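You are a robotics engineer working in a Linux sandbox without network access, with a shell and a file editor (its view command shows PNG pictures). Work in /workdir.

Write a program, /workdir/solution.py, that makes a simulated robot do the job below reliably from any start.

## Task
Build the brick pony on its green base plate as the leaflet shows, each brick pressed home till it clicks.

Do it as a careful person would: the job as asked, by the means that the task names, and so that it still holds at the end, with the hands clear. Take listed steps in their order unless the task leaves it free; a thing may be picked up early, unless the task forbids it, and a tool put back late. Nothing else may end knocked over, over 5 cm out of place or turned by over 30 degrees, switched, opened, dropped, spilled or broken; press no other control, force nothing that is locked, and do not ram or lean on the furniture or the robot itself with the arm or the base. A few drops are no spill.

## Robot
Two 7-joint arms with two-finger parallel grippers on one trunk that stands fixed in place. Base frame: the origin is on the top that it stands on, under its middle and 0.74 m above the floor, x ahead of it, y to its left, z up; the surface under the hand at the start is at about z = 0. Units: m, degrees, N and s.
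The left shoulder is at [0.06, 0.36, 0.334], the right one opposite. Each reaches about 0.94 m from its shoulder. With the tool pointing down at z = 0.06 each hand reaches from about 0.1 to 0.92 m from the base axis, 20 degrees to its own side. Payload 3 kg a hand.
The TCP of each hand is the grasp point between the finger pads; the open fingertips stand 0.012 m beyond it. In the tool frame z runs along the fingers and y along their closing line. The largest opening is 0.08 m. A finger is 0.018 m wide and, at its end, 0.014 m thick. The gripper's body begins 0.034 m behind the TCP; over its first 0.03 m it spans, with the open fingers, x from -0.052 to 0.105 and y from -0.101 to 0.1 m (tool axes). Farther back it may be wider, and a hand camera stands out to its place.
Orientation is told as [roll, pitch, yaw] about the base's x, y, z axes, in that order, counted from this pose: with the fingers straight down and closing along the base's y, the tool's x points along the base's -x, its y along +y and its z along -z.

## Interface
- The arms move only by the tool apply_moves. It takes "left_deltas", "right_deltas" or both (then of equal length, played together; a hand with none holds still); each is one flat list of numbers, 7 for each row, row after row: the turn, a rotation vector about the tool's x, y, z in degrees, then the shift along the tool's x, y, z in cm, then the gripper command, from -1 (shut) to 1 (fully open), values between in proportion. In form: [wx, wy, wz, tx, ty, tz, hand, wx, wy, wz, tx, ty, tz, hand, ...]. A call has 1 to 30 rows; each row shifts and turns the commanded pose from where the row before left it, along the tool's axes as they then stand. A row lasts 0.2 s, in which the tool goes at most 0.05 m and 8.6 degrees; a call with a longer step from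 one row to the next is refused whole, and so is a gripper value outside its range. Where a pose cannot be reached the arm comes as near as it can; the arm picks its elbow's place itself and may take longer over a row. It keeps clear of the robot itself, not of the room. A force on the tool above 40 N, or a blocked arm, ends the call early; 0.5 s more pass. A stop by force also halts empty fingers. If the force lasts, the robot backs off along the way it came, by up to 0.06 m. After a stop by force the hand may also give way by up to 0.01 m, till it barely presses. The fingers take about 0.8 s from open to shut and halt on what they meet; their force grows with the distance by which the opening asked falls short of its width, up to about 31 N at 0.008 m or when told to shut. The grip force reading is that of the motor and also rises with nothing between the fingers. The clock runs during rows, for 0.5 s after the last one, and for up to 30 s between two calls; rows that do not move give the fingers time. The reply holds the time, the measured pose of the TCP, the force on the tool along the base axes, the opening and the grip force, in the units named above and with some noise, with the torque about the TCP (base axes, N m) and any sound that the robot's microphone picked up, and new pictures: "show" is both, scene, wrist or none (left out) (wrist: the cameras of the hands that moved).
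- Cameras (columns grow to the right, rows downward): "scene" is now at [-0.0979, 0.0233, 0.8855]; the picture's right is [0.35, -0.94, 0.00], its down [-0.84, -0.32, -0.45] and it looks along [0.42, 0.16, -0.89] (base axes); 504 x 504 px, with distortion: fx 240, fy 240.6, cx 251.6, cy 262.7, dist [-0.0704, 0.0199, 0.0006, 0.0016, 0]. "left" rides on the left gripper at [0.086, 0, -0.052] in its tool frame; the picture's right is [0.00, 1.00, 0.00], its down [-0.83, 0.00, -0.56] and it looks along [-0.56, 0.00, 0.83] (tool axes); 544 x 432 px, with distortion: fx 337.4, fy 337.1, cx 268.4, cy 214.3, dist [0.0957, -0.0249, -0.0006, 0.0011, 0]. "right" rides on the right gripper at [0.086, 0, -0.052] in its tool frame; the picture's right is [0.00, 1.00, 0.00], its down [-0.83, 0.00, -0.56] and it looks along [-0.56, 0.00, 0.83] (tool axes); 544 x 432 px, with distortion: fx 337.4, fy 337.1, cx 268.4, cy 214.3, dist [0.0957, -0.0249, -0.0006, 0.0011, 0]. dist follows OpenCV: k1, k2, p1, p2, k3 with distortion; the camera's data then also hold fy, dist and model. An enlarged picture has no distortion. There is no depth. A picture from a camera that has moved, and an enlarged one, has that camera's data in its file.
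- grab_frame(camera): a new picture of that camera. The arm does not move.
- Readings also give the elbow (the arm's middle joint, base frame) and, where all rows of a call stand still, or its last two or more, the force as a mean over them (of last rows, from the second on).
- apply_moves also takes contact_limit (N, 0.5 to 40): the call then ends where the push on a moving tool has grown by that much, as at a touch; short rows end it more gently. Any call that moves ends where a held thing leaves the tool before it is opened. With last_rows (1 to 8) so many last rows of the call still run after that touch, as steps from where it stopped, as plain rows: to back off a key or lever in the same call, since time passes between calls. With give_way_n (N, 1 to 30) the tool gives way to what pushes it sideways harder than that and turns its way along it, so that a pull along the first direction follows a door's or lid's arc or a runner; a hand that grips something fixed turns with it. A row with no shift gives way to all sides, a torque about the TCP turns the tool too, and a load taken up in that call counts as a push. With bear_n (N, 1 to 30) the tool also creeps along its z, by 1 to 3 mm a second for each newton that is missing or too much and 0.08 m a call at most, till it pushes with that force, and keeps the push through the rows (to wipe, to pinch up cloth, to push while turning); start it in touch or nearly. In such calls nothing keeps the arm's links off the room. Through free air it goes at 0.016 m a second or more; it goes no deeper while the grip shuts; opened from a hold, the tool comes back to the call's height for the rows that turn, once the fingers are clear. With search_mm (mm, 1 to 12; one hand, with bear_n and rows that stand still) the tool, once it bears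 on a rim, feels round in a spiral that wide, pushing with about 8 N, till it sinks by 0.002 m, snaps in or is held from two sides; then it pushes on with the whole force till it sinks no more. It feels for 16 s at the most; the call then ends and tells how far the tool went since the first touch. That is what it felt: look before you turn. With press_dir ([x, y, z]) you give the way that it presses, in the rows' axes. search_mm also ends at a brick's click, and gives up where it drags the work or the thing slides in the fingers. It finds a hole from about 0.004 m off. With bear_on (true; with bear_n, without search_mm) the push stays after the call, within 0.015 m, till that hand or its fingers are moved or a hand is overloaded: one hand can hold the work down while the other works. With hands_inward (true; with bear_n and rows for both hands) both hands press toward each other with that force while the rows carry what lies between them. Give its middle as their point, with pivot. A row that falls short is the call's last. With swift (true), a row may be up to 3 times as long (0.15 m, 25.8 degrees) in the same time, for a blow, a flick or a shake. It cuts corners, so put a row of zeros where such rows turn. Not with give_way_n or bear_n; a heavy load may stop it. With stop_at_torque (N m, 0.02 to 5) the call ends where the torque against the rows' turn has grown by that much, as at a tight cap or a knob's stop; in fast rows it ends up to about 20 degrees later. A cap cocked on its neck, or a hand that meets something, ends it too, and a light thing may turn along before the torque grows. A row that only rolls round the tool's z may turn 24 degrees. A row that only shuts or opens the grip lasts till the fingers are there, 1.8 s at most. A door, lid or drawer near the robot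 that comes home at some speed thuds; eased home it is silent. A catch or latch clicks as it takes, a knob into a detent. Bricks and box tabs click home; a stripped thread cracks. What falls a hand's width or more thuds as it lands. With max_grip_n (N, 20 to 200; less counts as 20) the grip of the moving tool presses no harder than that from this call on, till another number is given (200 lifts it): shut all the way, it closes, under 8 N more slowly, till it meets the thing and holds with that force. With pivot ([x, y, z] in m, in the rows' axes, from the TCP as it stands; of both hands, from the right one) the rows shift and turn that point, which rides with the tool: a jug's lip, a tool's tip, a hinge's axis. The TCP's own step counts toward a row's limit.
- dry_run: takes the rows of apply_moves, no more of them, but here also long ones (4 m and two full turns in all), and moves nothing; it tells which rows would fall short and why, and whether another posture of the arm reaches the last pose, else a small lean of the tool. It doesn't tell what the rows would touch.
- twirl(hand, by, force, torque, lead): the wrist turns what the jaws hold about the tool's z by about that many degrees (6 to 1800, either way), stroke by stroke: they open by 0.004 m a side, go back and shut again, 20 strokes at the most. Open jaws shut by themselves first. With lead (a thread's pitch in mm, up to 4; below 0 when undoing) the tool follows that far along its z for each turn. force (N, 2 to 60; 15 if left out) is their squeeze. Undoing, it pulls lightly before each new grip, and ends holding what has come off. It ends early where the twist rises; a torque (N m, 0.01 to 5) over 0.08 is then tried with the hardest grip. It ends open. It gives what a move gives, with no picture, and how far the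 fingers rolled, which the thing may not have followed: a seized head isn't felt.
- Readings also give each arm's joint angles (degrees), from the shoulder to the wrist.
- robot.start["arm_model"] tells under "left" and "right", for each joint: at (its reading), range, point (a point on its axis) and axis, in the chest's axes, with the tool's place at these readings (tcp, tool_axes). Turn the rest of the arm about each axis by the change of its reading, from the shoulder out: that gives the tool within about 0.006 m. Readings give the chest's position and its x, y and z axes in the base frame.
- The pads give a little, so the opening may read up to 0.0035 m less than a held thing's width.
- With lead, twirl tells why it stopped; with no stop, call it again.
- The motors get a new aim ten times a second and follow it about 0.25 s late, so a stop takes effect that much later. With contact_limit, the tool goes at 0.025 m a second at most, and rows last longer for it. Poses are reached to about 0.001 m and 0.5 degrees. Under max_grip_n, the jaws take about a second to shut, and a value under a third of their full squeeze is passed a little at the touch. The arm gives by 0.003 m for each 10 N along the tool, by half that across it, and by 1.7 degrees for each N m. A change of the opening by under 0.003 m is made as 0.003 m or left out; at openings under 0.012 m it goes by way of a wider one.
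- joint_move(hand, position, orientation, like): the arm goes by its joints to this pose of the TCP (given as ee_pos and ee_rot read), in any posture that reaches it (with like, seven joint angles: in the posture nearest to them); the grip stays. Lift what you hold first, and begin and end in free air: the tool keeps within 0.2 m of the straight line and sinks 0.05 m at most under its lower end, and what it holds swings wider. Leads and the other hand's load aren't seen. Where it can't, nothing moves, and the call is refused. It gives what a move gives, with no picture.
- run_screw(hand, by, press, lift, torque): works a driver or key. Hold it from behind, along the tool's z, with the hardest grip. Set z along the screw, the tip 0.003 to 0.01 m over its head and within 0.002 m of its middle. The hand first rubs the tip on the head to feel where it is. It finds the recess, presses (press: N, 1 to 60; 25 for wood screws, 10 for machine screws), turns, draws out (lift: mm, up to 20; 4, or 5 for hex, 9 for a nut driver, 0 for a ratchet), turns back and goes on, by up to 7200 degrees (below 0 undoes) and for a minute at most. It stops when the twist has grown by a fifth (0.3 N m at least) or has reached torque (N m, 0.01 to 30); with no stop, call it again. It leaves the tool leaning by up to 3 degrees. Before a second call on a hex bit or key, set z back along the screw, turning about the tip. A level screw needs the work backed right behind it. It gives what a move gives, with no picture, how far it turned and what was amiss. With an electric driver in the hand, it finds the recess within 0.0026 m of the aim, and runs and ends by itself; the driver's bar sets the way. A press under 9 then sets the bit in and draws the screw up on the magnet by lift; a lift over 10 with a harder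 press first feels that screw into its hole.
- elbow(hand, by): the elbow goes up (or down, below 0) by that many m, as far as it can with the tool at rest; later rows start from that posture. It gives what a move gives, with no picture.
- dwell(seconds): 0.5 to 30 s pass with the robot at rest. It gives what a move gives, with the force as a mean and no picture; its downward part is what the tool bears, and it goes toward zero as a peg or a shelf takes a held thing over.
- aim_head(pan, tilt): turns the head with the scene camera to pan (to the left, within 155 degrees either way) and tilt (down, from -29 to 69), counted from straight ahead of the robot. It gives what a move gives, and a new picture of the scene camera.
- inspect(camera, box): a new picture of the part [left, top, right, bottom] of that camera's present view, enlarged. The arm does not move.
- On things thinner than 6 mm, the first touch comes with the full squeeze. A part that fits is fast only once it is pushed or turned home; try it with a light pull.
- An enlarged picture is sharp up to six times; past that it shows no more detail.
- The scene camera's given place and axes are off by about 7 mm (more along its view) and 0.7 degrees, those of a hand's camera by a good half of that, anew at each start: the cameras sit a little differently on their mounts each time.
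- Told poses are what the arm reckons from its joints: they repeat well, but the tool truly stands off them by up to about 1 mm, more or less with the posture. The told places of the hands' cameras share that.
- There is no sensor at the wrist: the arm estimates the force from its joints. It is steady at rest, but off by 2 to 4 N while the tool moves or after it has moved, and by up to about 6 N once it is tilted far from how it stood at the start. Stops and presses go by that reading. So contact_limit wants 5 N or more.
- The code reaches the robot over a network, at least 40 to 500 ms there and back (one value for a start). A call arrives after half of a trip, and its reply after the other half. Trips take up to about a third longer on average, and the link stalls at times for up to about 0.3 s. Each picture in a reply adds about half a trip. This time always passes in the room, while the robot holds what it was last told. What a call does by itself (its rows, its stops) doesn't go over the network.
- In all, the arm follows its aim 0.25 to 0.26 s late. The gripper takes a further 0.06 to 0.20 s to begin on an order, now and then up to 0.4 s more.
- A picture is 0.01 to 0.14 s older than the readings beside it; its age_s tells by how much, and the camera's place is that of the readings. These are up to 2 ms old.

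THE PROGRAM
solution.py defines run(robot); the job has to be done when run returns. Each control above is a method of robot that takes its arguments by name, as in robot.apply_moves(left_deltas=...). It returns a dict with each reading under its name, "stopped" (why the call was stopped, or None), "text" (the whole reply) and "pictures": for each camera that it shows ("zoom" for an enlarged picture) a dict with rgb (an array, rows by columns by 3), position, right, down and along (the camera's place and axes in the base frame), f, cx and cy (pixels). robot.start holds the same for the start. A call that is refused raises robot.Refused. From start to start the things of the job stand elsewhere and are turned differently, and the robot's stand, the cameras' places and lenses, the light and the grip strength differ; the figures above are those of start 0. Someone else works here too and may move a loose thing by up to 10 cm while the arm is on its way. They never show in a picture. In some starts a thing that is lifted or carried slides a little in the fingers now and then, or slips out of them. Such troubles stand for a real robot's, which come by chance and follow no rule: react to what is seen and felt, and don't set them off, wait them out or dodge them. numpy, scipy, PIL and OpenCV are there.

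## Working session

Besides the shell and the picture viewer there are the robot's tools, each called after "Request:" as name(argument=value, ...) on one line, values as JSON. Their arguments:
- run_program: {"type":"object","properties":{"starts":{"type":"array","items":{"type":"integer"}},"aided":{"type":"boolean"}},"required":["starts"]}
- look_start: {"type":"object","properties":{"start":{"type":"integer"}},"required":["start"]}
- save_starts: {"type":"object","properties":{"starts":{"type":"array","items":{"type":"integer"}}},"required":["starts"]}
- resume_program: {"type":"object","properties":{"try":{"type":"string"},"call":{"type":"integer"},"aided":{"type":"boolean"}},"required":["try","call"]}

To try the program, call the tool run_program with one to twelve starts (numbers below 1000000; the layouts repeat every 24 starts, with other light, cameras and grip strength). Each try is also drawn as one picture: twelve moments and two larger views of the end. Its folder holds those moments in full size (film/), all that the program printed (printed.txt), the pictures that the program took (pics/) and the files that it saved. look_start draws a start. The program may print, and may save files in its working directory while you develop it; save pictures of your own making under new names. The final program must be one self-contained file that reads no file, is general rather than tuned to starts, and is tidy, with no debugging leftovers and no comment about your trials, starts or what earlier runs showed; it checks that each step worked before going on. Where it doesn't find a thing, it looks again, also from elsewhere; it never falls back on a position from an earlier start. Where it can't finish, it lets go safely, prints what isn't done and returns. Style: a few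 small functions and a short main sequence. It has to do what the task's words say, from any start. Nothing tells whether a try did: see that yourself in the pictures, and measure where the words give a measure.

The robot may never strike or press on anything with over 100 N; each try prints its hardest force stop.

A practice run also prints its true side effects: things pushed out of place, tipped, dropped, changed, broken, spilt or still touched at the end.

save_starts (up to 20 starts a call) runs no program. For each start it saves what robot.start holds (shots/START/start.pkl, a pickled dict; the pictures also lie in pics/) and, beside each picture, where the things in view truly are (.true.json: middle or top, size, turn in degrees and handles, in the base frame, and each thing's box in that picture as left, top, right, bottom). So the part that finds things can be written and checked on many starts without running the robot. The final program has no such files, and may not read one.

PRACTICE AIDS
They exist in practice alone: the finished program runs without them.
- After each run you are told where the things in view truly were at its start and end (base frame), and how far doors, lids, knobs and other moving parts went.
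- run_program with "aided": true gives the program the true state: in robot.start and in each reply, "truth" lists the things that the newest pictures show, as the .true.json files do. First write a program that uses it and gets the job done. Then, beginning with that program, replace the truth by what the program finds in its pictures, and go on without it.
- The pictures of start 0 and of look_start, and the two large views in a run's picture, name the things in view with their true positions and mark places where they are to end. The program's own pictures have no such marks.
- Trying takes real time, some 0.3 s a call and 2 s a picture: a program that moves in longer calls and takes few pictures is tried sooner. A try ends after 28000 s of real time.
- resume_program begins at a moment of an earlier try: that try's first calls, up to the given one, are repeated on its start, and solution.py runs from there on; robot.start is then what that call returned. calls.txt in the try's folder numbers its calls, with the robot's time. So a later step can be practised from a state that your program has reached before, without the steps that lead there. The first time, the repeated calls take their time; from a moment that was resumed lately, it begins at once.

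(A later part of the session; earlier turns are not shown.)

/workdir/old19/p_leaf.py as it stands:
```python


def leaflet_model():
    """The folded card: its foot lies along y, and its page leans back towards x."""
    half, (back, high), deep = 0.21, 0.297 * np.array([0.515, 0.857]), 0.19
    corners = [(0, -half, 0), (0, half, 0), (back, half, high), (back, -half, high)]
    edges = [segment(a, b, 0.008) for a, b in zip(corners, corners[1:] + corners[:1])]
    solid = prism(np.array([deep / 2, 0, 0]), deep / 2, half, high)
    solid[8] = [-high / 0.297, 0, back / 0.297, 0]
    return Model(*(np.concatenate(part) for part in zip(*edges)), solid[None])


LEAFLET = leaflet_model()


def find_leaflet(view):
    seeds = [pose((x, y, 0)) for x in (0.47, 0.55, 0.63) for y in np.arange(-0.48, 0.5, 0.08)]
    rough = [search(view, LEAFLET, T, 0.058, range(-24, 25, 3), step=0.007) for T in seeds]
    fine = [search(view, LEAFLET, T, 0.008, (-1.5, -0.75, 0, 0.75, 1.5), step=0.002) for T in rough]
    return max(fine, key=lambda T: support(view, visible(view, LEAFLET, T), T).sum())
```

```bash
cd /workdir && cat p_task.py
```

```text
# ---------------------------------------------------------------- taking and setting down

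Take = namedtuple("Take", "cost arm piece pose hold joints opening")


def grip_height(shape):
    return 0.018 if SHAPES[shape].height == BRICK else 0.0132


def lowest(lean):
    """How far a leaning hand reaches below its grasp point."""
    return -apply(pose(pitch=lean), [(0.009, 0, -0.012), (0.056, 0, 0.044)])[:, 2].min()


def holds(step):
    """The poses of the hand, from the piece, in which its fingers find room where the piece goes."""
    yaws = {"peg": (90, 270), "round": range(0, 360, 30)}.get(step.shape, (0, 180))
    return np.array([pose((step.hold, 0, grip_height(step.shape)), yaw) for yaw in yaws])


def width(shape, hold):
    return np.ptp(apply(inv(hold), MODELS[shape].points)[:, 1])


def penalty(bench, arm, hand):
    """The cost of a pose of the hand that has led to trouble before."""
    return 10 * sum(other is arm and abs(hand - tried).max() < 0.03 for other, tried in bench.failed)


def direct_takes(bench, step, piece, things):
    """The ways to take a piece so that the same grip can press it into its place."""
    takes, opening = [], width(step.shape, holds(step)[0]) + 0.012
    for arm in bench.arms:
        puts = bench.plate @ step.slot @ holds(step)
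        put, put_joints = bench.reach(arm, puts, back=(0.035, 0))
        ways = [(T, i) for T in alike(piece) for i in np.flatnonzero(put > 0)]
        if ways:
            hands = np.array([T @ holds(step)[i] for T, i in ways])
            for (T, i), hand, slack, joints in zip(ways, hands, *bench.reach(arm, hands, things, opening)):
                if slack > 0 and not penalty(bench, arm, hand):
                    cost = norm(joints - put_joints[i]) + 0.5 * norm(joints - arm.joints) + 2 * arm.parked
                    cost += penalty(bench, arm, puts[i]) - 400 * min(slack, put[i], 0.008)
                    takes.append(Take(cost, arm, piece, T, holds(step)[i], joints, opening))
    return takes


def loose_takes(bench, piece, things):
    """The ways to get hold of a piece at all: leaning, askew or by its end."""
    takes, ways, shape = [], defaultdict(list), SHAPES[piece.shape]
    for lean, yaw, end in itertools.product((0, 15, 28, 38, 46, 51, 56), range(0, 360, 15), (0, 0.5, 1)):
        period = 180 if piece.shape in ("slope", "2x6") else 90
        askew = 0 if shape.form == "round" else abs((yaw + period / 2) % period - period / 2)
        low = lowest(lean) + 0.001
        if askew <= 30 and (low < 0.017 or shape.height == BRICK) and (lean > 40 or not end):
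            middle = pose((-0.004 * (shape.form == "slope"), 0, max(low, grip_height(piece.shape))), yaw)
            hold = middle @ pose((end * (0.004 if shape.nx == 1 else 0.015), 0, 0), 0, lean)
            ways[round(width(piece.shape, hold) + 0.014, 2)].append((lean / 15 + askew / 10 + end, hold))
    for (opening, some), arm in itertools.product(ways.items(), bench.arms):
        hands = np.array([piece.pose @ hold for _, hold in some])
        for (cost, hold), hand, slack, joints in zip(some, hands, *bench.reach(arm, hands, things, opening)):
            if slack > 0 and opening <= 0.08:
                takes.append(Take(cost + penalty(bench, arm, hand) - 400 * min(slack, 0.008), arm, piece, piece.pose, hold, joints, opening))
    return takes


def best(takes):
    return min(takes, key=lambda take: take.cost)


def colour_of(view, shape, T):
    """The colour of a piece, among those that its shape comes in. Glare can make any of them look white."""
    seen = colour_map(view)[outline(view, shape, T) & ~blind_parts(view)]
    shares = {colour: np.mean(seen == colour) / (4 if colour == "white" else 1) for colour in KINDS if shape in KINDS[colour]}
    log("colours", {k: round(float(v), 2) for k, v in shares.items()})
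    return max(shares, key=shares.get)


def pick(bench, take):
    _, arm, piece, T, hold, joints, opening = take
    log("pick", piece.colour, piece.shape, arm.side, mm(T @ hold), "hold", mm(hold))
    bench.failed.append((arm, T @ hold))
    arm.opening = opening
    bench.travel(arm, backed(T @ hold), joints)
    view = arm.look()
    T, shown = track(view, MODELS[piece.shape], [T], 0.012, (0,) if piece.shape == "peg" else range(-9, 10, 3))
    log("piece", T is not None and mm(inv(take.pose) @ T), "%.2f" % shown)
    if shown < 0.58:
        bench.loose.remove(piece)
        note(bench, view)
        raise Trouble(f"the {piece.colour} piece is not where it was")
    colour, piece.pose, piece.colour = piece.colour, T, colour_of(view, piece.shape, T)
    if colour != piece.colour or not arm.can_follow([T @ hold]):
        raise Trouble(f"the {piece.colour} piece has to be taken another way")
    arm.move(backed(T @ hold, 0.03), T @ hold)
    arm.grip(0)
    log("grip", arm.gap, mm(inv(T @ hold) @ arm.pose), arm.force)
    if not 0.012 < arm.gap < opening - 0.005:
        raise Trouble(f"the fingers missed the {colour} piece")
    held = inv(arm.pose) @ T
    held[1, 3] = 0
    arm.load = Found(colour, piece.shape, held, piece.score)
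    bench.loose.remove(piece)
    bench.failed.pop()
    arm.move(backed(arm.pose), stride=0.02)


def free_spots(bench, things):
    """Places on the table, the roomiest first."""
    spots = np.array([(x, y, 0.01) for x in np.arange(0.18, 0.47, 0.02) for y in np.arange(-0.34, 0.35, 0.02)])
    free = room(np.c_[spots, np.zeros(len(spots))][:, None], things + bench.upright + FIXTURES)
    order = np.argsort(0.1 * norm(spots - [0.33, 0, 0], axis=1) - np.minimum(free, 0.07))
    return spots[order[free[order] > 0.035]] * [1, 1, 0]


def parking_for(bench, arm, piece, hold, things):
    """A free pose for a piece that is held like this, if possible one from which it can go straight to its place."""
    step = next(step for step in STEPS[len(bench.done):] + STEPS if (step.colour, step.shape) == (piece.colour, piece.shape))
    poses = np.array([pose(spot, arm.bearing(spot) + turn - yaw_of(hold))
                      for spot in free_spots(bench, things)[:120:2] for turn in (0, 35, -35, 70, -70)])
    slack, joints = bench.reach(arm, poses @ hold, things, width(piece.shape, hold) + 0.016)
    good = [i for i in np.flatnonzero(slack > 0.006) if room(corners(piece.shape, poses[i])[None], things)[0] > 0.018]
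    if not good:
        raise Trouble("there is no room to set a piece down")
    i = next((i for i in good[:60] if direct_takes(bench, step, replace(piece, pose=poses[i]), things)), good[0])
    return poses[i], joints[i]


def set_down(bench, arm, avoid=()):
    piece = arm.load
    T, joints = parking_for(bench, arm, piece, inv(piece.pose), bench.things(steps=STEPS) + list(avoid))
    log("set down", mm(T))
    bench.travel(arm, backed(T @ inv(piece.pose)), joints)
    arm.send(arm.rows([T @ inv(piece.pose)]) + [STILL], contact_limit=12)
    if arm.gap < 0.008 or (arm.pose @ piece.pose)[2, 3] > 0.008:
        raise Trouble("the piece did not come down on the table")
    arm.load = None
    bench.loose.append(replace(piece, pose=T))
    arm.grip(arm.gap + 0.012)
    arm.move(backed(arm.pose), stride=0.02)


def relay(bench, pieces, avoid=()):
    """Bring one of these pieces to a free spot from where it can be taken properly, or first a neighbour in the way."""
    near = sorted(bench.loose, key=lambda other: norm((other.pose - pieces[0].pose)[:3, 3]))
    for group in (pieces, near[1:2], near[2:3]):
        takes = [take for piece in group for take in loose_takes(bench, piece, bench.things(piece))]
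        if takes:
            take = best(takes)
            pick(bench, take)
            return set_down(bench, take.arm, avoid)
    raise Trouble(f"the {pieces[0].colour} piece is out of reach")


# ---------------------------------------------------------------- making room

def workable(bench, plate):
    """For each arm and each step still to do, whether that arm can press the piece home with the plate there."""
    puts = [plate @ step.slot @ holds(step) for step in STEPS[len(bench.done):]]
    firsts = np.cumsum([0] + [len(each) for each in puts[:-1]])
    return np.array([np.maximum.reduceat(bench.reach(arm, np.concatenate(puts), back=(0.035, 0))[0], firsts) > 0.005
                     for arm in bench.arms])


def pushes(bench, shift, things):
    """The ways in which a hand can press on the bare plate and slide it by that much, as (cost, arm, pose, posture)."""
    ways = list(itertools.product((0, 15, 28, 38, 46), range(0, 360, 20), (0, -0.03, 0.03)))
    hands = np.array([bench.plate @ pose((x, 0, FLAT + STUD_H + lowest(lean) + 0.002), yaw, lean) for lean, yaw, x in ways])
    for arm in bench.arms:
        slack, joints = bench.reach(arm, hands, things)
        for part in (0.2, 0.4, 0.6, 0.8, 1):
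            good = slack > 0.003
            if good.any():
                there, posture = bench.reach(arm, pose(part * shift) @ hands[good], things)
                slack[good] = np.where(abs(posture - joints[good])[:, 6] < 2, np.minimum(slack[good], there), -1)
        for (lean, _, x), hand, posture, gap in zip(ways, hands, joints, slack):
            if gap > 0.003:
                yield lean / 15 + 30 * abs(x) + penalty(bench, arm, hand) - 200 * min(gap, 0.015), arm, hand, posture


def slide_plate(bench, arm, hand, joints, shift):
    log("slide", arm.side, mm(hand), shift)
    bench.failed.append((arm, hand))
    arm.opening = 0.04
    bench.travel(arm, backed(hand), joints)
    arm.move(hand)
    down = {"bear_n": 10, "press_dir": (-hand[2, :3] * TO_TOOL).tolist()}
    arm.send([STILL] * 5, **down)
    start, bench.plate_known = arm.pose, False
    log("bearing", mm(start), arm.force)
    arm.send(arm.rows([pose(shift) @ start], 0.01), **down)
    log("slid", mm(arm.pose), arm.force)
    bench.plate = pose((arm.pose - start)[:3, 3] * [1, 1, 0]) @ bench.plate
    arm.shift(np.array([0, 0, 0.02]))
    bench.plate_known = any(note_plate(bench, view) for view in close_looks(bench, bench.plate[:3, 3], 0.11))
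    if not bench.plate_known:
        raise Trouble("the plate has not followed the hand")


def place_plate(bench):
    """If the plate lies where some piece cannot be pressed home, clear a lane and slide it out. True once it lies well."""
    if workable(bench, bench.plate).any(0).all():
        return True
    lanes = []
    for x, y in itertools.product(np.arange(0.2, 0.43, 0.03), np.arange(-0.24, 0.25, 0.03)):
        shift = np.r_[x, y, 0] - bench.plate[:3, 3]
        path = np.array([pose(part * shift) @ bench.plate for part in np.linspace(0, 1, 16)])
        gaps = room(placed(path, corners("base", np.eye(4))), FIXTURES + bench.upright)
        if gaps.min() > min(0.01, gaps[0] - 0.002):
            lane = [solid("base", T) for T in path[1:]]
            blocking = [piece for piece in bench.loose if room(corners(piece.shape, piece.pose)[None], lane)[0] < 0.012]
            lanes.append((len(blocking) + 10 * norm(shift), shift, lane, blocking))
    for _, shift, lane, blocking in sorted(lanes, key=lambda each: each[0]):
        if workable(bench, pose(shift) @ bench.plate).all():
            ways = list(pushes(bench, shift, [solid(piece.shape, piece.pose) for piece in bench.loose if piece not in blocking]))
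            if ways and blocking:
                log("lane", shift, [(p.colour, p.shape) for p in blocking])
                return relay(bench, blocking, lane)
            if ways:
                return slide_plate(bench, *min(ways, key=lambda way: way[0])[1:], shift)
    raise Trouble("the plate cannot be brought within reach")


def clear_round_plate(bench):
    """Move a piece that the growing pony would shut in. True once there is none."""
    for piece in bench.loose:
        before = max((i for i, step in enumerate(STEPS) if (step.colour, step.shape) == (piece.colour, piece.shape)), default=0)
        if before and norm((piece.pose - bench.plate)[:3, 3]) < 0.2:
            later = bench.things(piece, STEPS[:before])
            if not direct_takes(bench, STEPS[before], piece, later) and not loose_takes(bench, piece, later):
                if loose_takes(bench, piece, bench.things(piece)):
                    return relay(bench, [piece])
    return True


# ---------------------------------------------------------------- building

IN_HAND = np.array([1, 1, 1, 0.005, 0.005, 0.03])
SWUNG = np.array([1, 1, 1, 0.005, 0.1, 0.03])
ON_PONY = np.array([1, 1, 1e-4, 0.002, 0.002, 0.003])
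# Where to aim, in turn, round the measured seat (hand axes).
AIMS = 0.0006 * np.array([(0, 0, 0), (0, 0, 0), (0, 1, 0), (0, -1, 0), (1, 0, 0), (-1, 0, 0), (0, 0, 0)])


def sight_held(arm, view):
    """Measure the held piece, which may have slid or swung in the fingers."""
    model, turns = MODELS[arm.load.shape], (0,) if arm.load.shape == "peg" else range(-4, 5, 2)
    slid, swung = ([arm.pose @ pose((0, 0, -0.002 * down), 0, swing) @ arm.load.pose
                    for swing in swings for down in (0, 1, -1, 2, 3, 4)] for swings in ((0,), (5, -5, 12, -12)))
    T, shown = track(view, model, slid, 0.003, turns, IN_HAND)
    if shown < 0.66:
        other, better = track(view, model, swung, 0.004, turns, SWUNG if abs(arm.load.pose[0, 0]) > 0.7 else SWUNG[[0, 1, 2, 4, 3, 5]])
        log("swung?", other is not None and mm(inv(arm.pose) @ other @ inv(arm.load.pose)), "%.2f %.2f" % (better, shown))
        T, shown = (other, better) if better > shown + 0.1 else (T, shown)
    log("held", T is not None and mm(inv(arm.pose) @ T @ inv(arm.load.pose)), "%.2f" % shown)
    if shown < 0.5:
        raise Trouble("the piece has slid too far in the fingers")
    arm.load.pose = inv(arm.pose) @ T


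def sight_seat(bench, arm, view, step, lifts=(0,)):
    """The pose that the held piece is to take, from the bricks round its place, and whether the pony hangs from it."""
    pony, held = bench.pony(), MODELS[arm.load.shape].solids @ inv(arm.pose @ arm.load.pose)
    plate, shown = track(view, pony, [raised(bench.plate, lift) for lift in lifts], 0.005, (-1, 0, 1), NEARLY_FLAT, held)
    if shown < 0.55:
        log("plate", plate is not None and mm(inv(bench.plate) @ plate), "%.2f" % shown)
        bench.plate_known = False
        raise Trouble("the pony is not where it was")
    points, tangents, solids = moved(pony, inv(step.slot))
    near = norm(points, axis=1) < 0.045
    seat, close = track(view, Model(points[near], tangents[near], solids), [plate @ step.slot], 0.003, (0,), ON_PONY, held)
    log("plate", mm(inv(bench.plate) @ plate), "%.2f" % shown, "near", seat is not None and mm(inv(plate @ step.slot) @ seat)[[0, 1, 5]], "%.2f" % close)
    seat, bench.plate = seat if close > 0.5 else plate @ step.slot, level(plate)
    hangs = len(lifts) > 1 and seat[2, 3] - step.slot[2, 3] > 0.0025
    return bench.plate @ step.slot if hangs else seat, hangs


def line_up(arm, goal):
    """Bring the held piece as near to a pose as the arm's finest steps allow; gives what remains."""
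    for tries_left in (3, 2, 1, 0):
        piece = arm.pose @ arm.load.pose
        miss, turn = (goal - piece)[:3, 3], yaw_of(inv(piece) @ goal) * (arm.load.shape != "peg")
        if not tries_left or abs(miss).max() < 0.0006 and abs(turn) < 0.35:
            log("  miss", 3 - tries_left, miss * 1000, "%.2f" % turn, mm(inv(goal) @ piece)[3:5], arm.force)
            return miss
        arm.shift(miss.round(3), round(2 * turn) / 2)


def press(bench, arm, seat, limit):
    """Set the held piece on its studs and push, with that force at most, till it clicks. Gives how high it then stands."""
    miss = line_up(arm, raised(seat, STUD_H + 0.002))
    push, at_rest = np.r_[(miss[:2] / 0.7).round(3), -0.004], arm.force[2]
    for _ in range(16):
        stopped = arm.shift(push)["stopped"]
        height = (inv(seat) @ arm.pose @ arm.load.pose)[2, 3]
        spare = min(limit + at_rest + 4 * (height < 0.0018), 35) - arm.force[2]
        log("  push", mm(inv(seat) @ arm.pose @ arm.load.pose), arm.force)
        if stopped or spare < 0 or height < -0.003 or bench.unclicked() < 0 and height < 0.0015:
            break
        push = np.array([0, 0, -0.002 if spare > 8 else -0.001])
    return height


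def seat_piece(bench, arm, step):
    """Try round the step's place, a little harder each time, till the held piece has clicked or sticks there."""
    view, clicks = arm.look(), bench.sounds["click"]
    sight_held(arm, view)
    seat, _ = sight_seat(bench, arm, view, step)
    aside = pose(0.0015 * np.sign(step.slot - (bench.done or [step])[-1].slot)[:3, 3] * [1, 1, 0])
    for attempt in range(len(AIMS) + 1):
        arm.move(raised(seat @ aside if not attempt else seat, STUD_H + 0.003) @ inv(arm.load.pose))
        seat, hangs = sight_seat(bench, arm, arm.look(), step, (0, 0.003, 0.006) if attempt else (0,))
        if hangs:
            return press(bench, arm, seat, 10 + 4 * step.studs)
        if attempt < len(AIMS):
            height = press(bench, arm, pose(arm.pose[:3, :3] @ AIMS[attempt]) @ seat, (4 + 3.4 * step.studs) * 1.04 ** attempt)
            if height < 0.0015 and bench.sounds["click"] > clicks:
                return
            arm.shift(np.array([0, 0, max(0, arm.force[2] - 2) * 0.0003]))
            if abs(height - STUD_H) < 0.0012:
                sight = (arm.camera - arm.load.pose)[:3, 3]
                arm.load.pose = pose(sight * (STUD_H - height) / sight[2]) @ arm.load.pose
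    raise Trouble("the piece did not click")


def mount(bench, arm, step):
    bench.travel(arm, raised(bench.plate @ step.slot, 0.032) @ inv(arm.load.pose))
    seat_piece(bench, arm, step)
    bench.done.append(step)
    arm.shift(np.array([0, 0, max(0, arm.force[2] - 4) * 0.0003]))
    arm.look()  #DBG
    log("seen", bench.unclicked(), arm.force)
    arm.load = None
    arm.grip(arm.gap + 0.01)
    arm.move(raised(arm.pose, 0.04), stride=0.02)


def build(bench, step):
    """Fetch a step's piece and press it home, or bring it nearer if that needs another grip. True once it is on."""
    if step in bench.done:
        return True
    log("=== step", len(bench.done), step.colour, step.shape)
    pieces = [piece for piece in bench.loose if (piece.colour, piece.shape) == (step.colour, step.shape)]
    if not pieces:
        raise Trouble(f"no {step.colour} {step.shape} is to be seen")
    note_leaflet(bench, scene_picture(bench), bench.leaflet)
    pieces = [piece for piece in pieces if piece.score > 0.4 * max(other.score for other in pieces)]
    takes = [take for piece in pieces for take in direct_takes(bench, step, piece, bench.things(piece))]
    if not takes:
        return relay(bench, pieces)
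    take = best(takes)
    pick(bench, take)
    mount(bench, take.arm, step)
    return True


def recover(bench):
    """Back off, put down what is still held, and find what has gone missing."""
    arm = min(bench.arms, key=lambda arm: arm.parked)
    near = arm.pose[:3, 3]
    arm.send([STILL] * 3)
    if arm.gap < 0.008:
        arm.load = None
    if not arm.load:
        arm.grip(arm.gap + 0.012)
    arm.move(backed(arm.pose, 0.04), stride=0.02)
    arm.look()  #DBG
    if arm.load:
        look_round(bench, near, lambda: bench.plate_known, [arm])
        set_down(bench, arm)
    if bench.plate is not None:
        find_plate(bench, near, bench.arms)
        look_round(bench, near, lambda: not missing(bench), bench.arms)


def persist(bench, job, *arguments):
    """Go on with a job till it is done, recovering from what goes wrong on the way."""
    troubled = 0
    for _ in range(14):
        try:
            if troubled % 2:
                troubled += 1
                recover(bench)
            if job(bench, *arguments):
                return
        except Trouble as trouble:
            log("TROUBLE", trouble)
            troubled += 1
            if troubled > 6: raise  #DBG
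    raise Trouble("gave up")


def run(robot):
    bench = Bench(robot)
    BENCH.append(bench)  #DBG
    try:
        persist(bench, survey)
        persist(bench, place_plate)
        persist(bench, clear_round_plate)
        for step in STEPS:
            persist(bench, build, step)
        for view in close_looks(bench, bench.plate[:3, 3], 0.26): note_plate(bench, view)  #DBG
    except Trouble as trouble:
        print("Not done:", trouble)
    for arm in bench.arms:
        if not arm.parked:
            with contextlib.suppress(Trouble):
                bench.park(arm)
    print("done", len(bench.done), bench.unclicked(), "." * 1200)  #DBG
```

```bash
cd /workdir && cat p_vision.py p_find.py p_leaf.py
```

```text
import contextlib
import copy
import itertools
import re
from collections import Counter, defaultdict, namedtuple
from dataclasses import dataclass, replace

import cv2
import numpy as np
from scipy.spatial.transform import Rotation

PITCH, BRICK, FLAT = 0.016, 0.0192, 0.0064
STUD_H, STUD_R, HOLE_R, PLAY, LIP = 0.0041, 0.00466, 0.00285, 0.0002, 0.0068

Shape = namedtuple("Shape", "form nx ny height")
Model = namedtuple("Model", "points tangents solids")


def pose(position=(0, 0, 0), yaw=0.0, pitch=0.0, roll=0.0):
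    T = np.eye(4)
    T[:3, :3] = Rotation.from_euler("xyz", [roll, pitch, yaw], degrees=True).as_matrix()
    T[:3, 3] = position
    return T


def nudge(step):
    """The pose of a shift (m) and a rotation vector (rad)."""
    T = pose(step[:3])
    T[:3, :3] = Rotation.from_rotvec(step[3:]).as_matrix()
    return T


def twist(T):
    return np.r_[T[:3, 3], Rotation.from_matrix(T[:3, :3]).as_rotvec()]


def apply(T, points):
    return np.asarray(points) @ T[:3, :3].T + T[:3, 3]


def yaw_of(T):
    return np.degrees(np.arctan2(T[1, 0], T[0, 0]))


inv, norm = np.linalg.inv, np.linalg.norm


def circle(centre, radius, count):
    a = (np.arange(count) + 0.5) * 2 * np.pi / count
    out = np.c_[np.cos(a), np.sin(a), 0 * a]
    return np.asarray(centre) + radius * out, np.cross([0, 0, 1], out)


def segment(a, b, spacing=0.002):
    a, b = np.asarray(a, float), np.asarray(b, float)
    count = max(1, int(norm(b - a) / spacing))
    along = (np.arange(count)[:, None] + 1) / (count + 1)
    return a + along * (b - a), np.tile((b - a) / norm(b - a), (count, 1))


def prism(centre, hx, hy, height, round_=False):
    """An upright convex solid as 18 planes (normal, offset); inside is where all are negative."""
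    a = np.arange(16) * np.pi / 8
    normals = np.r_[np.c_[np.cos(a), np.sin(a), 0 * a], [[0, 0, 1], [0, 0, -1]]]
    reach = np.full(16, hx) if round_ else hx * abs(np.cos(a)) + hy * abs(np.sin(a))
    return np.c_[normals, -np.r_[reach, height, 0] - normals @ centre]


def studs(shape):
    columns = {"tile": 0, "slope": 1}.get(shape.form, shape.nx)
    return [np.array([(i - (shape.nx - 1) / 2) * PITCH, (j - (shape.ny - 1) / 2) * PITCH, shape.height])
            for i in range(columns) for j in range(shape.ny)]


def shape_model(shape):
    hx, hy, h = shape.nx * PITCH / 2 - PLAY, shape.ny * PITCH / 2 - PLAY, shape.height
    solids = [prism(np.zeros(3), hx, hy, h, shape.form == "round")]
    if shape.form == "round":
        edges = [circle((0, 0, z), hx - 0.00025, 24 * shape.nx) for z in (0, h)]
    else:
        side = [(-hx, 0), (hx, 0), (hx, h), (-hx, h)]
        if shape.form == "slope":
            side[2:3] = [(hx, LIP), (0, h)]
            solids[0][2] = np.array([h - LIP, 0, hx, -hx * h]) / np.hypot(h - LIP, hx)
        edges = [segment((x, -hy, z), (x, hy, z)) for x, z in side]
        edges += [segment((a[0], y, a[1]), (b[0], y, b[1]))
                  for a, b in zip(side, side[1:] + side[:1]) for y in (-hy, hy)]
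    for foot in studs(shape):
        edges += [circle(foot + [0, 0, STUD_H], radius, 12) for radius in (STUD_R, HOLE_R)]
        solids.append(prism(foot, STUD_R, STUD_R, STUD_H, True))
    return Model(*(np.concatenate(part) for part in zip(*edges)), np.array(solids))


def moved(model, T):
    return Model(apply(T, model.points), model.tangents @ T[:3, :3].T, model.solids @ inv(T))


def joined(models):
    return Model(*(np.concatenate(part) for part in zip(*models)))


def in_sight(points, eye, solids):
    """Which of the points no solid hides from the eye."""
    seen = np.ones(len(points), bool)
    points = np.c_[points, np.ones(len(points))]
    for planes in solids:
        start, end = points @ planes.T + 0.0002, planes @ np.r_[eye, 1] + 0.0002
        cut = start / (start - end + 1e-12)
        enter, leave = np.where(start > end, cut, 0).max(1), np.where(start < end, cut, 1).min(1)
        seen &= enter >= leave
    return seen


def camera_of(picture):
    camera = pose(picture["position"])
    camera[:3, :3] = Rotation.from_matrix(np.c_[picture["right"], picture["down"], picture["along"]]).as_matrix()
    return camera


class View:
    """A picture with its camera, and the strength and direction of its edges."""

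    def __init__(self, picture, camera, blockers=()):
        self.camera, self.rgb, self.blockers = camera, picture["rgb"], list(blockers)
        self.K = np.array([[picture["f"], 0, picture["cx"]], [0, picture.get("fy", picture["f"]), picture["cy"]], [0, 0, 1]])
        self.dist = np.array(picture.get("dist", np.zeros(5)), float)
        self.smooth = cv2.GaussianBlur(self.rgb.astype(np.float32), (0, 0), 0.7) + 12
        gx, gy = (cv2.Scharr(np.log(self.smooth), cv2.CV_32F, *axis) / 32 for axis in ((1, 0), (0, 1)))
        xx, yy, xy = (gx * gx).sum(2), (gy * gy).sum(2), (gx * gy).sum(2)
        self.grain = 2.5 * np.sqrt(np.percentile(xx + yy, 40))
        self.field = np.dstack([xx - yy, 2 * xy]) / (xx + yy + self.grain ** 2)[..., None]

    def project(self, points):
        x, y, z = np.moveaxis(apply(inv(self.camera), points), -1, 0)
        x, y = (np.clip(c / np.maximum(z, 1e-3), -1.3, 1.3) for c in (x, y))
        k1, k2, p1, p2, k3 = self.dist
        r = x * x + y * y
        gain = 1 + r * (k1 + r * (k2 + r * k3))
        bent = np.stack([x * gain + 2 * p1 * x * y + p2 * (r + 2 * x * x), y * gain + 2 * p2 * x * y + p1 * (r + 2 * y * y)], -1)
        return bent * np.diag(self.K)[:2] + self.K[:2, 2]

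    def back(self, pixels, z):
        """Where the rays through these pixels meet the level z."""
        flat = cv2.undistortPoints(np.array(pixels, float).reshape(-1, 1, 2), self.K, self.dist)[:, 0]
        rays = np.c_[flat, np.ones(len(flat))] @ self.camera[:3, :3].T
        return self.camera[:3, 3] + rays * (z - self.camera[2, 3]) / rays[:, 2:]

    def inside(self, pixels, margin=3):
        return ((pixels > margin) & (pixels < np.array(self.rgb.shape[1::-1]) - 1 - margin)).all(-1)

    def edges(self, model, T):
        """The pixels of a model's edge points and the edges' normals there."""
        at = self.project(apply(T, model.points))
        along = self.project(apply(T, model.points + 1e-4 * model.tangents)) - at
        return at, along[:, ::-1] * [1, -1] / (norm(along, axis=1, keepdims=True) + 1e-12)

    def scale(self, point):
        """Pixels for each metre at that point."""
        return self.K[0, 0] / norm(point - self.camera[:3, 3])


def evidence(field, at, normals):
    """From -1 to 1: how well the picture shows an edge with that normal at each pixel."""
    nx, ny = normals.T
    return (sample(field, at) * np.c_[nx * nx - ny * ny, 2 * nx * ny]).sum(-1) if len(nx) else np.zeros(at.shape[:-1])


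def sample(image, pixels):
    pixels = np.asarray(pixels, np.float32)
    flat = pixels.reshape(-1, pixels.shape[-2], 2)
    values = cv2.remap(image, flat, None, cv2.INTER_LINEAR, borderMode=cv2.BORDER_REPLICATE)
    return values.reshape(pixels.shape[:-1] + image.shape[2:])


def visible(view, model, T, blockers=()):
    """The part of a model's edges that the view can show. Blockers are solids in the base frame."""
    keep = view.inside(view.project(apply(T, model.points)))
    solids = list(model.solids) + [planes @ T for planes in [*blockers, *view.blockers]]
    keep[keep] = in_sight(model.points[keep], apply(inv(T), view.camera[:3, 3]), solids)
    return Model(model.points[keep], model.tangents[keep], model.solids)


def nearest_edges(view, at, normals, reach):
    """The distance to the likeliest edge along each normal, and a weight for it."""
    steps = np.arange(-np.ceil(reach) - 1, np.ceil(reach) + 1.1, 0.5)
    profile = sample(view.smooth, at[:, None] + steps[:, None] * normals[:, None])
    profile /= profile.mean(1, keepdims=True)
    slope = norm(profile[:, 2:] - profile[:, :-2], axis=2)
    before, peak, after = slope[:, :-2], slope[:, 1:-1], slope[:, 2:]
    strength = peak / (peak + 2 * view.grain) * (peak >= before) * (peak > after) * (peak > 0.7 * view.grain)
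    best = np.arange(len(at)), (strength * np.exp(-(steps[2:-2] / reach) ** 2)).argmax(1)
    vertex = 0.25 * (after - before) / np.maximum(2 * peak - before - after, 1e-9)
    return steps[2:-2][best[1]] + np.clip(vertex[best], -0.5, 0.5), strength[best]


# How far a guess of a pose may be off: along its x, y and z, and about them.
ON_TABLE = np.array([1, 1, 1e-7, 1e-7, 1e-7, 10])
NEARLY_FLAT = np.array([1, 1, 0.002, 0.01, 0.01, 10])


def fit(view, model, T, slack=ON_TABLE, reach=(4, 3, 2, 2, 1.5, 1.5)):
    """Refine the pose T of a model's visible edges. Slack is how far each of its six numbers may be off."""
    change = np.zeros(6)
    for pixels in reach if len(model.points) > 5 else ():
        at, normals = view.edges(model, T @ nudge(change))
        miss, weight = nearest_edges(view, at, normals, pixels)
        J = np.stack([((view.project(apply(T @ nudge(change + 1e-5 * e), model.points)) - at) * normals).sum(1) / 1e-5
                      for e in np.eye(6)], 1)
        step = np.zeros(6)
        for softness in (1, 0.5, 0.35):
            w = weight / (1 + ((miss - J @ step) / (softness * pixels)) ** 2) ** 2
            step = np.linalg.solve(J.T * w @ J + np.diag(1 / slack ** 2), J.T * w @ miss - change / slack ** 2)
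        change += step
    return T @ nudge(change)


def support(view, model, T):
    """The evidence for each of a model's visible edge points."""
    return evidence(view.field, *view.edges(model, T))


def search(view, model, T, radius, turns=(0,), blockers=(), step=0.001):
    """The best pose among level shifts and turns of T."""
    line = np.arange(-round(radius / step), round(radius / step) + 1) * step
    grid = np.array([shift for shift in itertools.product(line, line) if norm(shift) <= radius + 1e-9])
    field = cv2.GaussianBlur(view.field, (0, 0), max(0.5, 0.5 * step * view.scale(T[:3, 3])))
    best = (-np.inf, T)
    for turn in turns:
        turned = T @ pose(yaw=turn)
        seen = visible(view, model, turned, blockers)
        at, normals = view.edges(seen, turned)
        points = apply(turned, seen.points)
        drift = np.stack([view.project(points + shift) - at for shift in 1e-3 * np.eye(3)[:2]]) / 1e-3
        scores = (evidence(field, at + np.tensordot(grid, drift, 1), normals) - 0.15).sum(1)
        if scores.max() > best[0]:
            best = (scores.max(), pose(np.r_[grid[scores.argmax()], 0]) @ turned)
    return best[1]


def settle(view, model, T, slack=ON_TABLE, blockers=()):
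    """Fit a pose that is right within about a millimetre; gives it with the evidence for its edges."""
    wide = max(2.0, 0.0012 * view.scale(T[:3, 3]))
    seen = visible(view, model, T, blockers)
    T = fit(view, seen, T, slack, np.geomspace(wide, max(1.3, 0.4 * wide), 6))
    return T, support(view, seen, T)


def track(view, model, guesses, radius, turns=(0,), slack=ON_TABLE, blockers=()):
    """Look for a model round each guess, till one fits well; gives the best pose and the share of its edges that show."""
    best = None, 0
    for T in guesses:
        T = search(view, model, T, radius, turns, blockers, max(0.0007, radius / 16))
        T, votes = settle(view, model, settle(view, model, T, slack, blockers)[0], slack, blockers)
        if len(votes) > 15 and votes.mean() > best[1]:
            best = T, votes.mean()
        if best[1] > 0.75:
            break
    return best


# ---------------------------------------------------------------- finding the pieces

SHAPES = {"2x2": Shape("box", 2, 2, BRICK), "2x3": Shape("box", 3, 2, BRICK), "2x6": Shape("box", 6, 2, BRICK),
          "1x2": Shape("box", 1, 2, BRICK), "slope": Shape("slope", 2, 2, BRICK), "plate": Shape("box", 2, 2, FLAT),
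          "tile": Shape("tile", 2, 2, FLAT), "round": Shape("round", 2, 2, BRICK), "peg": Shape("round", 1, 1, BRICK),
          "base": Shape("box", 10, 6, FLAT)}
MODELS = {name: shape_model(shape) for name, shape in SHAPES.items()}
KINDS = {"white": ("2x2", "2x3", "2x6", "1x2", "slope", "peg"), "pink": ("slope", "plate"), "blue": ("2x2",),
         "brown": ("2x2",), "red": ("round",), "orange": ("round",), "yellow": ("tile",)}
# Logarithms of red over green, blue over green and brightness, each against the wood around.
TINTS = [("wood", 0, 0, 0), ("wood", -0.02, 0.03, -0.55), ("wood", 0.1, -0.12, 0.2), ("white", -0.15, 0.2, 0.2),
         ("white", -0.15, 0.2, -0.25), ("pink", 0.27, 0.4, 0), ("blue", -0.54, 0.8, -0.7), ("brown", 0.12, 0.06, -0.85),
         ("red", 0.82, 0.19, -0.8), ("orange", 0.49, -0.45, -0.5), ("yellow", 0.14, -0.9, -0.35),
         ("yellow", 0.08, -0.48, -0.1),
         ("green", -0.8, -0.1, -0.7), ("green", -0.45, 0.0, -0.3)]


@dataclass(eq=False)
class Found:
    colour: str
    shape: str
    pose: np.ndarray
    score: float


def symmetry(shape):
    """The least turn, in degrees, that leaves a shape as it was."""
    return 360 if shape.form == "slope" else 90 if shape.nx == shape.ny else 180


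def tint(log):
    red, green, blue = np.moveaxis(log, -1, 0)
    return np.stack([red - green, blue - green, log.mean(-1)], -1)


def colour_map(view):
    """The name of the colour at each pixel."""
    small = cv2.resize(view.rgb, None, fx=0.25, fy=0.25, interpolation=cv2.INTER_AREA)
    red, blue, light = np.moveaxis(tint(np.log(small + 12.0)), -1, 0)
    wood = (red - blue > 0.03) & (abs(red - 0.08) < 0.22) & (blue > -0.6)
    if wood.any():
        wood &= light > np.median(light[wood]) - 0.5
        small[~wood] = np.median(small[wood], 0)
    around = cv2.resize(cv2.medianBlur(small, 35), view.rgb.shape[1::-1])
    seen = tint(np.log(cv2.blur(view.smooth, (3, 3)) / (around + np.float32(12))))
    far = [(((seen - np.float32(known[1:])) * np.float32([1, 1, 0.3])) ** 2).sum(-1) for known in TINTS]
    return np.array([known[0] for known in TINTS])[np.argmin(far, 0)]


def outline(view, name, T):
    mask = np.zeros(view.rgb.shape[:2], np.uint8)
    hull = cv2.convexHull(view.project(apply(T, MODELS[name].points)).round().astype(np.int32))
    return cv2.fillConvexPoly(mask, hull, 1) > 0


def identify(view, colour, blob):
    """The piece of that colour that best explains a blob of pixels, or None."""
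    pixels, best = np.argwhere(blob)[:, ::-1], None
    for name in KINDS[colour]:
        shape, model = SHAPES[name], MODELS[name]
        spread = view.back(pixels[::7], 0.6 * shape.height)
        T = pose(np.r_[spread.mean(0)[:2], 0])
        if not 0.25 < len(pixels) / max(1, outline(view, name, T).sum()) < 2.8:
            continue
        turns = np.arange(0, 1 if name == "peg" else symmetry(shape), 18 / max(shape.nx, shape.ny))
        T, votes = settle(view, model, settle(view, model, search(view, model, T, 0.009, turns, step=0.0015))[0])
        shown = outline(view, name, T)
        whole = view.inside(view.project(apply(T, model.points))).mean()
        if whole < 0.85 or len(votes) < 25 or votes.mean() < 0.5 or blob[shown].mean() < 0.4:
            continue
        score = (votes - 0.4).sum() * (blob & shown).sum() / (blob | shown).sum()
        if best is None or score > best.score:
            best = Found(colour, name, T, score)
    return best


def blind_parts(view):
    """The pixels at the rim of a picture and those that the fingers cover."""
    height, width = view.rgb.shape[:2]
    pixels = np.stack(np.meshgrid(np.arange(2, width, 4), np.arange(2, height, 4)), -1)
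    hidden = ~in_sight(view.back(pixels, 0), view.camera[:3, 3], view.blockers).reshape(pixels.shape[:2])
    blind = cv2.resize(hidden.astype(np.uint8), (width, height), interpolation=cv2.INTER_NEAREST)
    blind[[0, -1]] = blind[:, [0, -1]] = 1
    return cv2.dilate(blind, np.ones((5, 5))) > 0


def blobs(colours, colour, gap=3):
    """The patches of a colour that have bare wood round them."""
    mask = cv2.morphologyEx((colours == colour).astype(np.uint8), cv2.MORPH_OPEN if gap > 3 else cv2.MORPH_CLOSE, np.ones((3, 3)))
    mask = cv2.morphologyEx(mask, cv2.MORPH_CLOSE, np.ones((gap, gap)))
    count, labels, stats, _ = cv2.connectedComponentsWithStats(cv2.morphologyEx(mask, cv2.MORPH_OPEN, np.ones((4, 4))))
    for blob in (labels == i for i in range(1, count) if stats[i, cv2.CC_STAT_AREA] > 50):
        around = (cv2.dilate(blob.astype(np.uint8), np.ones((25, 25))) > 0) & ~blob
        if np.mean(colours[around] == "wood") > 0.15:
            yield blob


def detect(view):
    """The pieces that stand on the table in this view."""
    colours, blind = colour_map(view), blind_parts(view)
    found = [identify(view, colour, blob) for colour in KINDS for blob in blobs(colours, colour) if not blind[blob].any()]
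    return [piece for piece in found if piece]


def plate_guesses(view):
    """For each green patch of about the plate's size, the plate's pose both ways round."""
    for blob in blobs(colour_map(view), "green", 45):
        spread = 1000 * view.back(np.argwhere(blob)[::5, ::-1], FLAT)[:, :2]
        (x, y), (length, breadth), turn = cv2.minAreaRect(spread.astype(np.float32))
        if 135 < max(length, breadth) < 190 and 75 < min(length, breadth) < 125:
            yield [pose((x / 1000, y / 1000, 0), turn + 90 * (breadth > length) + flip) for flip in (0, 180)]


def wire_model(lines, spacing, solids=np.zeros((0, 18, 4))):
    return Model(*(np.concatenate(part) for part in zip(*(segment(a, b, spacing) for a, b in lines))), solids)


def leaflet_model():
    """The folded card: its foot lies along y, and its page leans back towards x."""
    half, back, high, deep = 0.2125, 0.157, 0.26, 0.195
    corners = [(0, -half, 0), (0, half, 0), (back, half, high), (back, -half, high)]
    solid = prism(np.array([deep / 2, 0, 0]), deep / 2, half, high)
    solid[8] = np.array([-high, 0, back, 0]) / np.hypot(high, back)
    return wire_model(zip(corners, corners[1:] + corners[:1]), 0.008, solid[None])


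def pads_model(gap):
    """The edges of the finger pads that the hand's camera sees."""
    tip, top, near, far = -0.00934, 0.0059, -0.009, 0.0085
    lines = np.array([((near, 0.001, tip), (near, 0.0142, tip)), ((near, 0.0093, tip), (near, 0.0093, top)),
                      ((near, 0.0142, tip), (near, 0.0142, top)), ((near, 0, top), (near, 0.0081, top)),
                      ((near, 0.0081, top), (far, 0.0081, top)), ((far, 0.0081, top), (far, 0, top))]) + [0, gap / 2, 0]
    return wire_model([*lines, *lines * [1, -1, 1]], 0.001)


LEAFLET = leaflet_model()


def find_leaflet(view, known=None):
    """The leaflet's pose: the known one, unless another fits clearly better."""
    seeds = [pose((x, y, 0)) for x in (0.39, 0.47, 0.55, 0.63) for y in np.arange(-0.48, 0.5, 0.08)]
    rough = [search(view, LEAFLET, T, 0.058, range(-24, 25, 3), step=0.007) for T in seeds]
    fine = [search(view, LEAFLET, T, 0.008, (-1.5, -0.75, 0, 0.75, 1.5), step=0.002) for T in rough]
    return max(fine + [known] * (known is not None),
               key=lambda T: support(view, visible(view, LEAFLET, T), T).sum() + 25 * (T is known))
```

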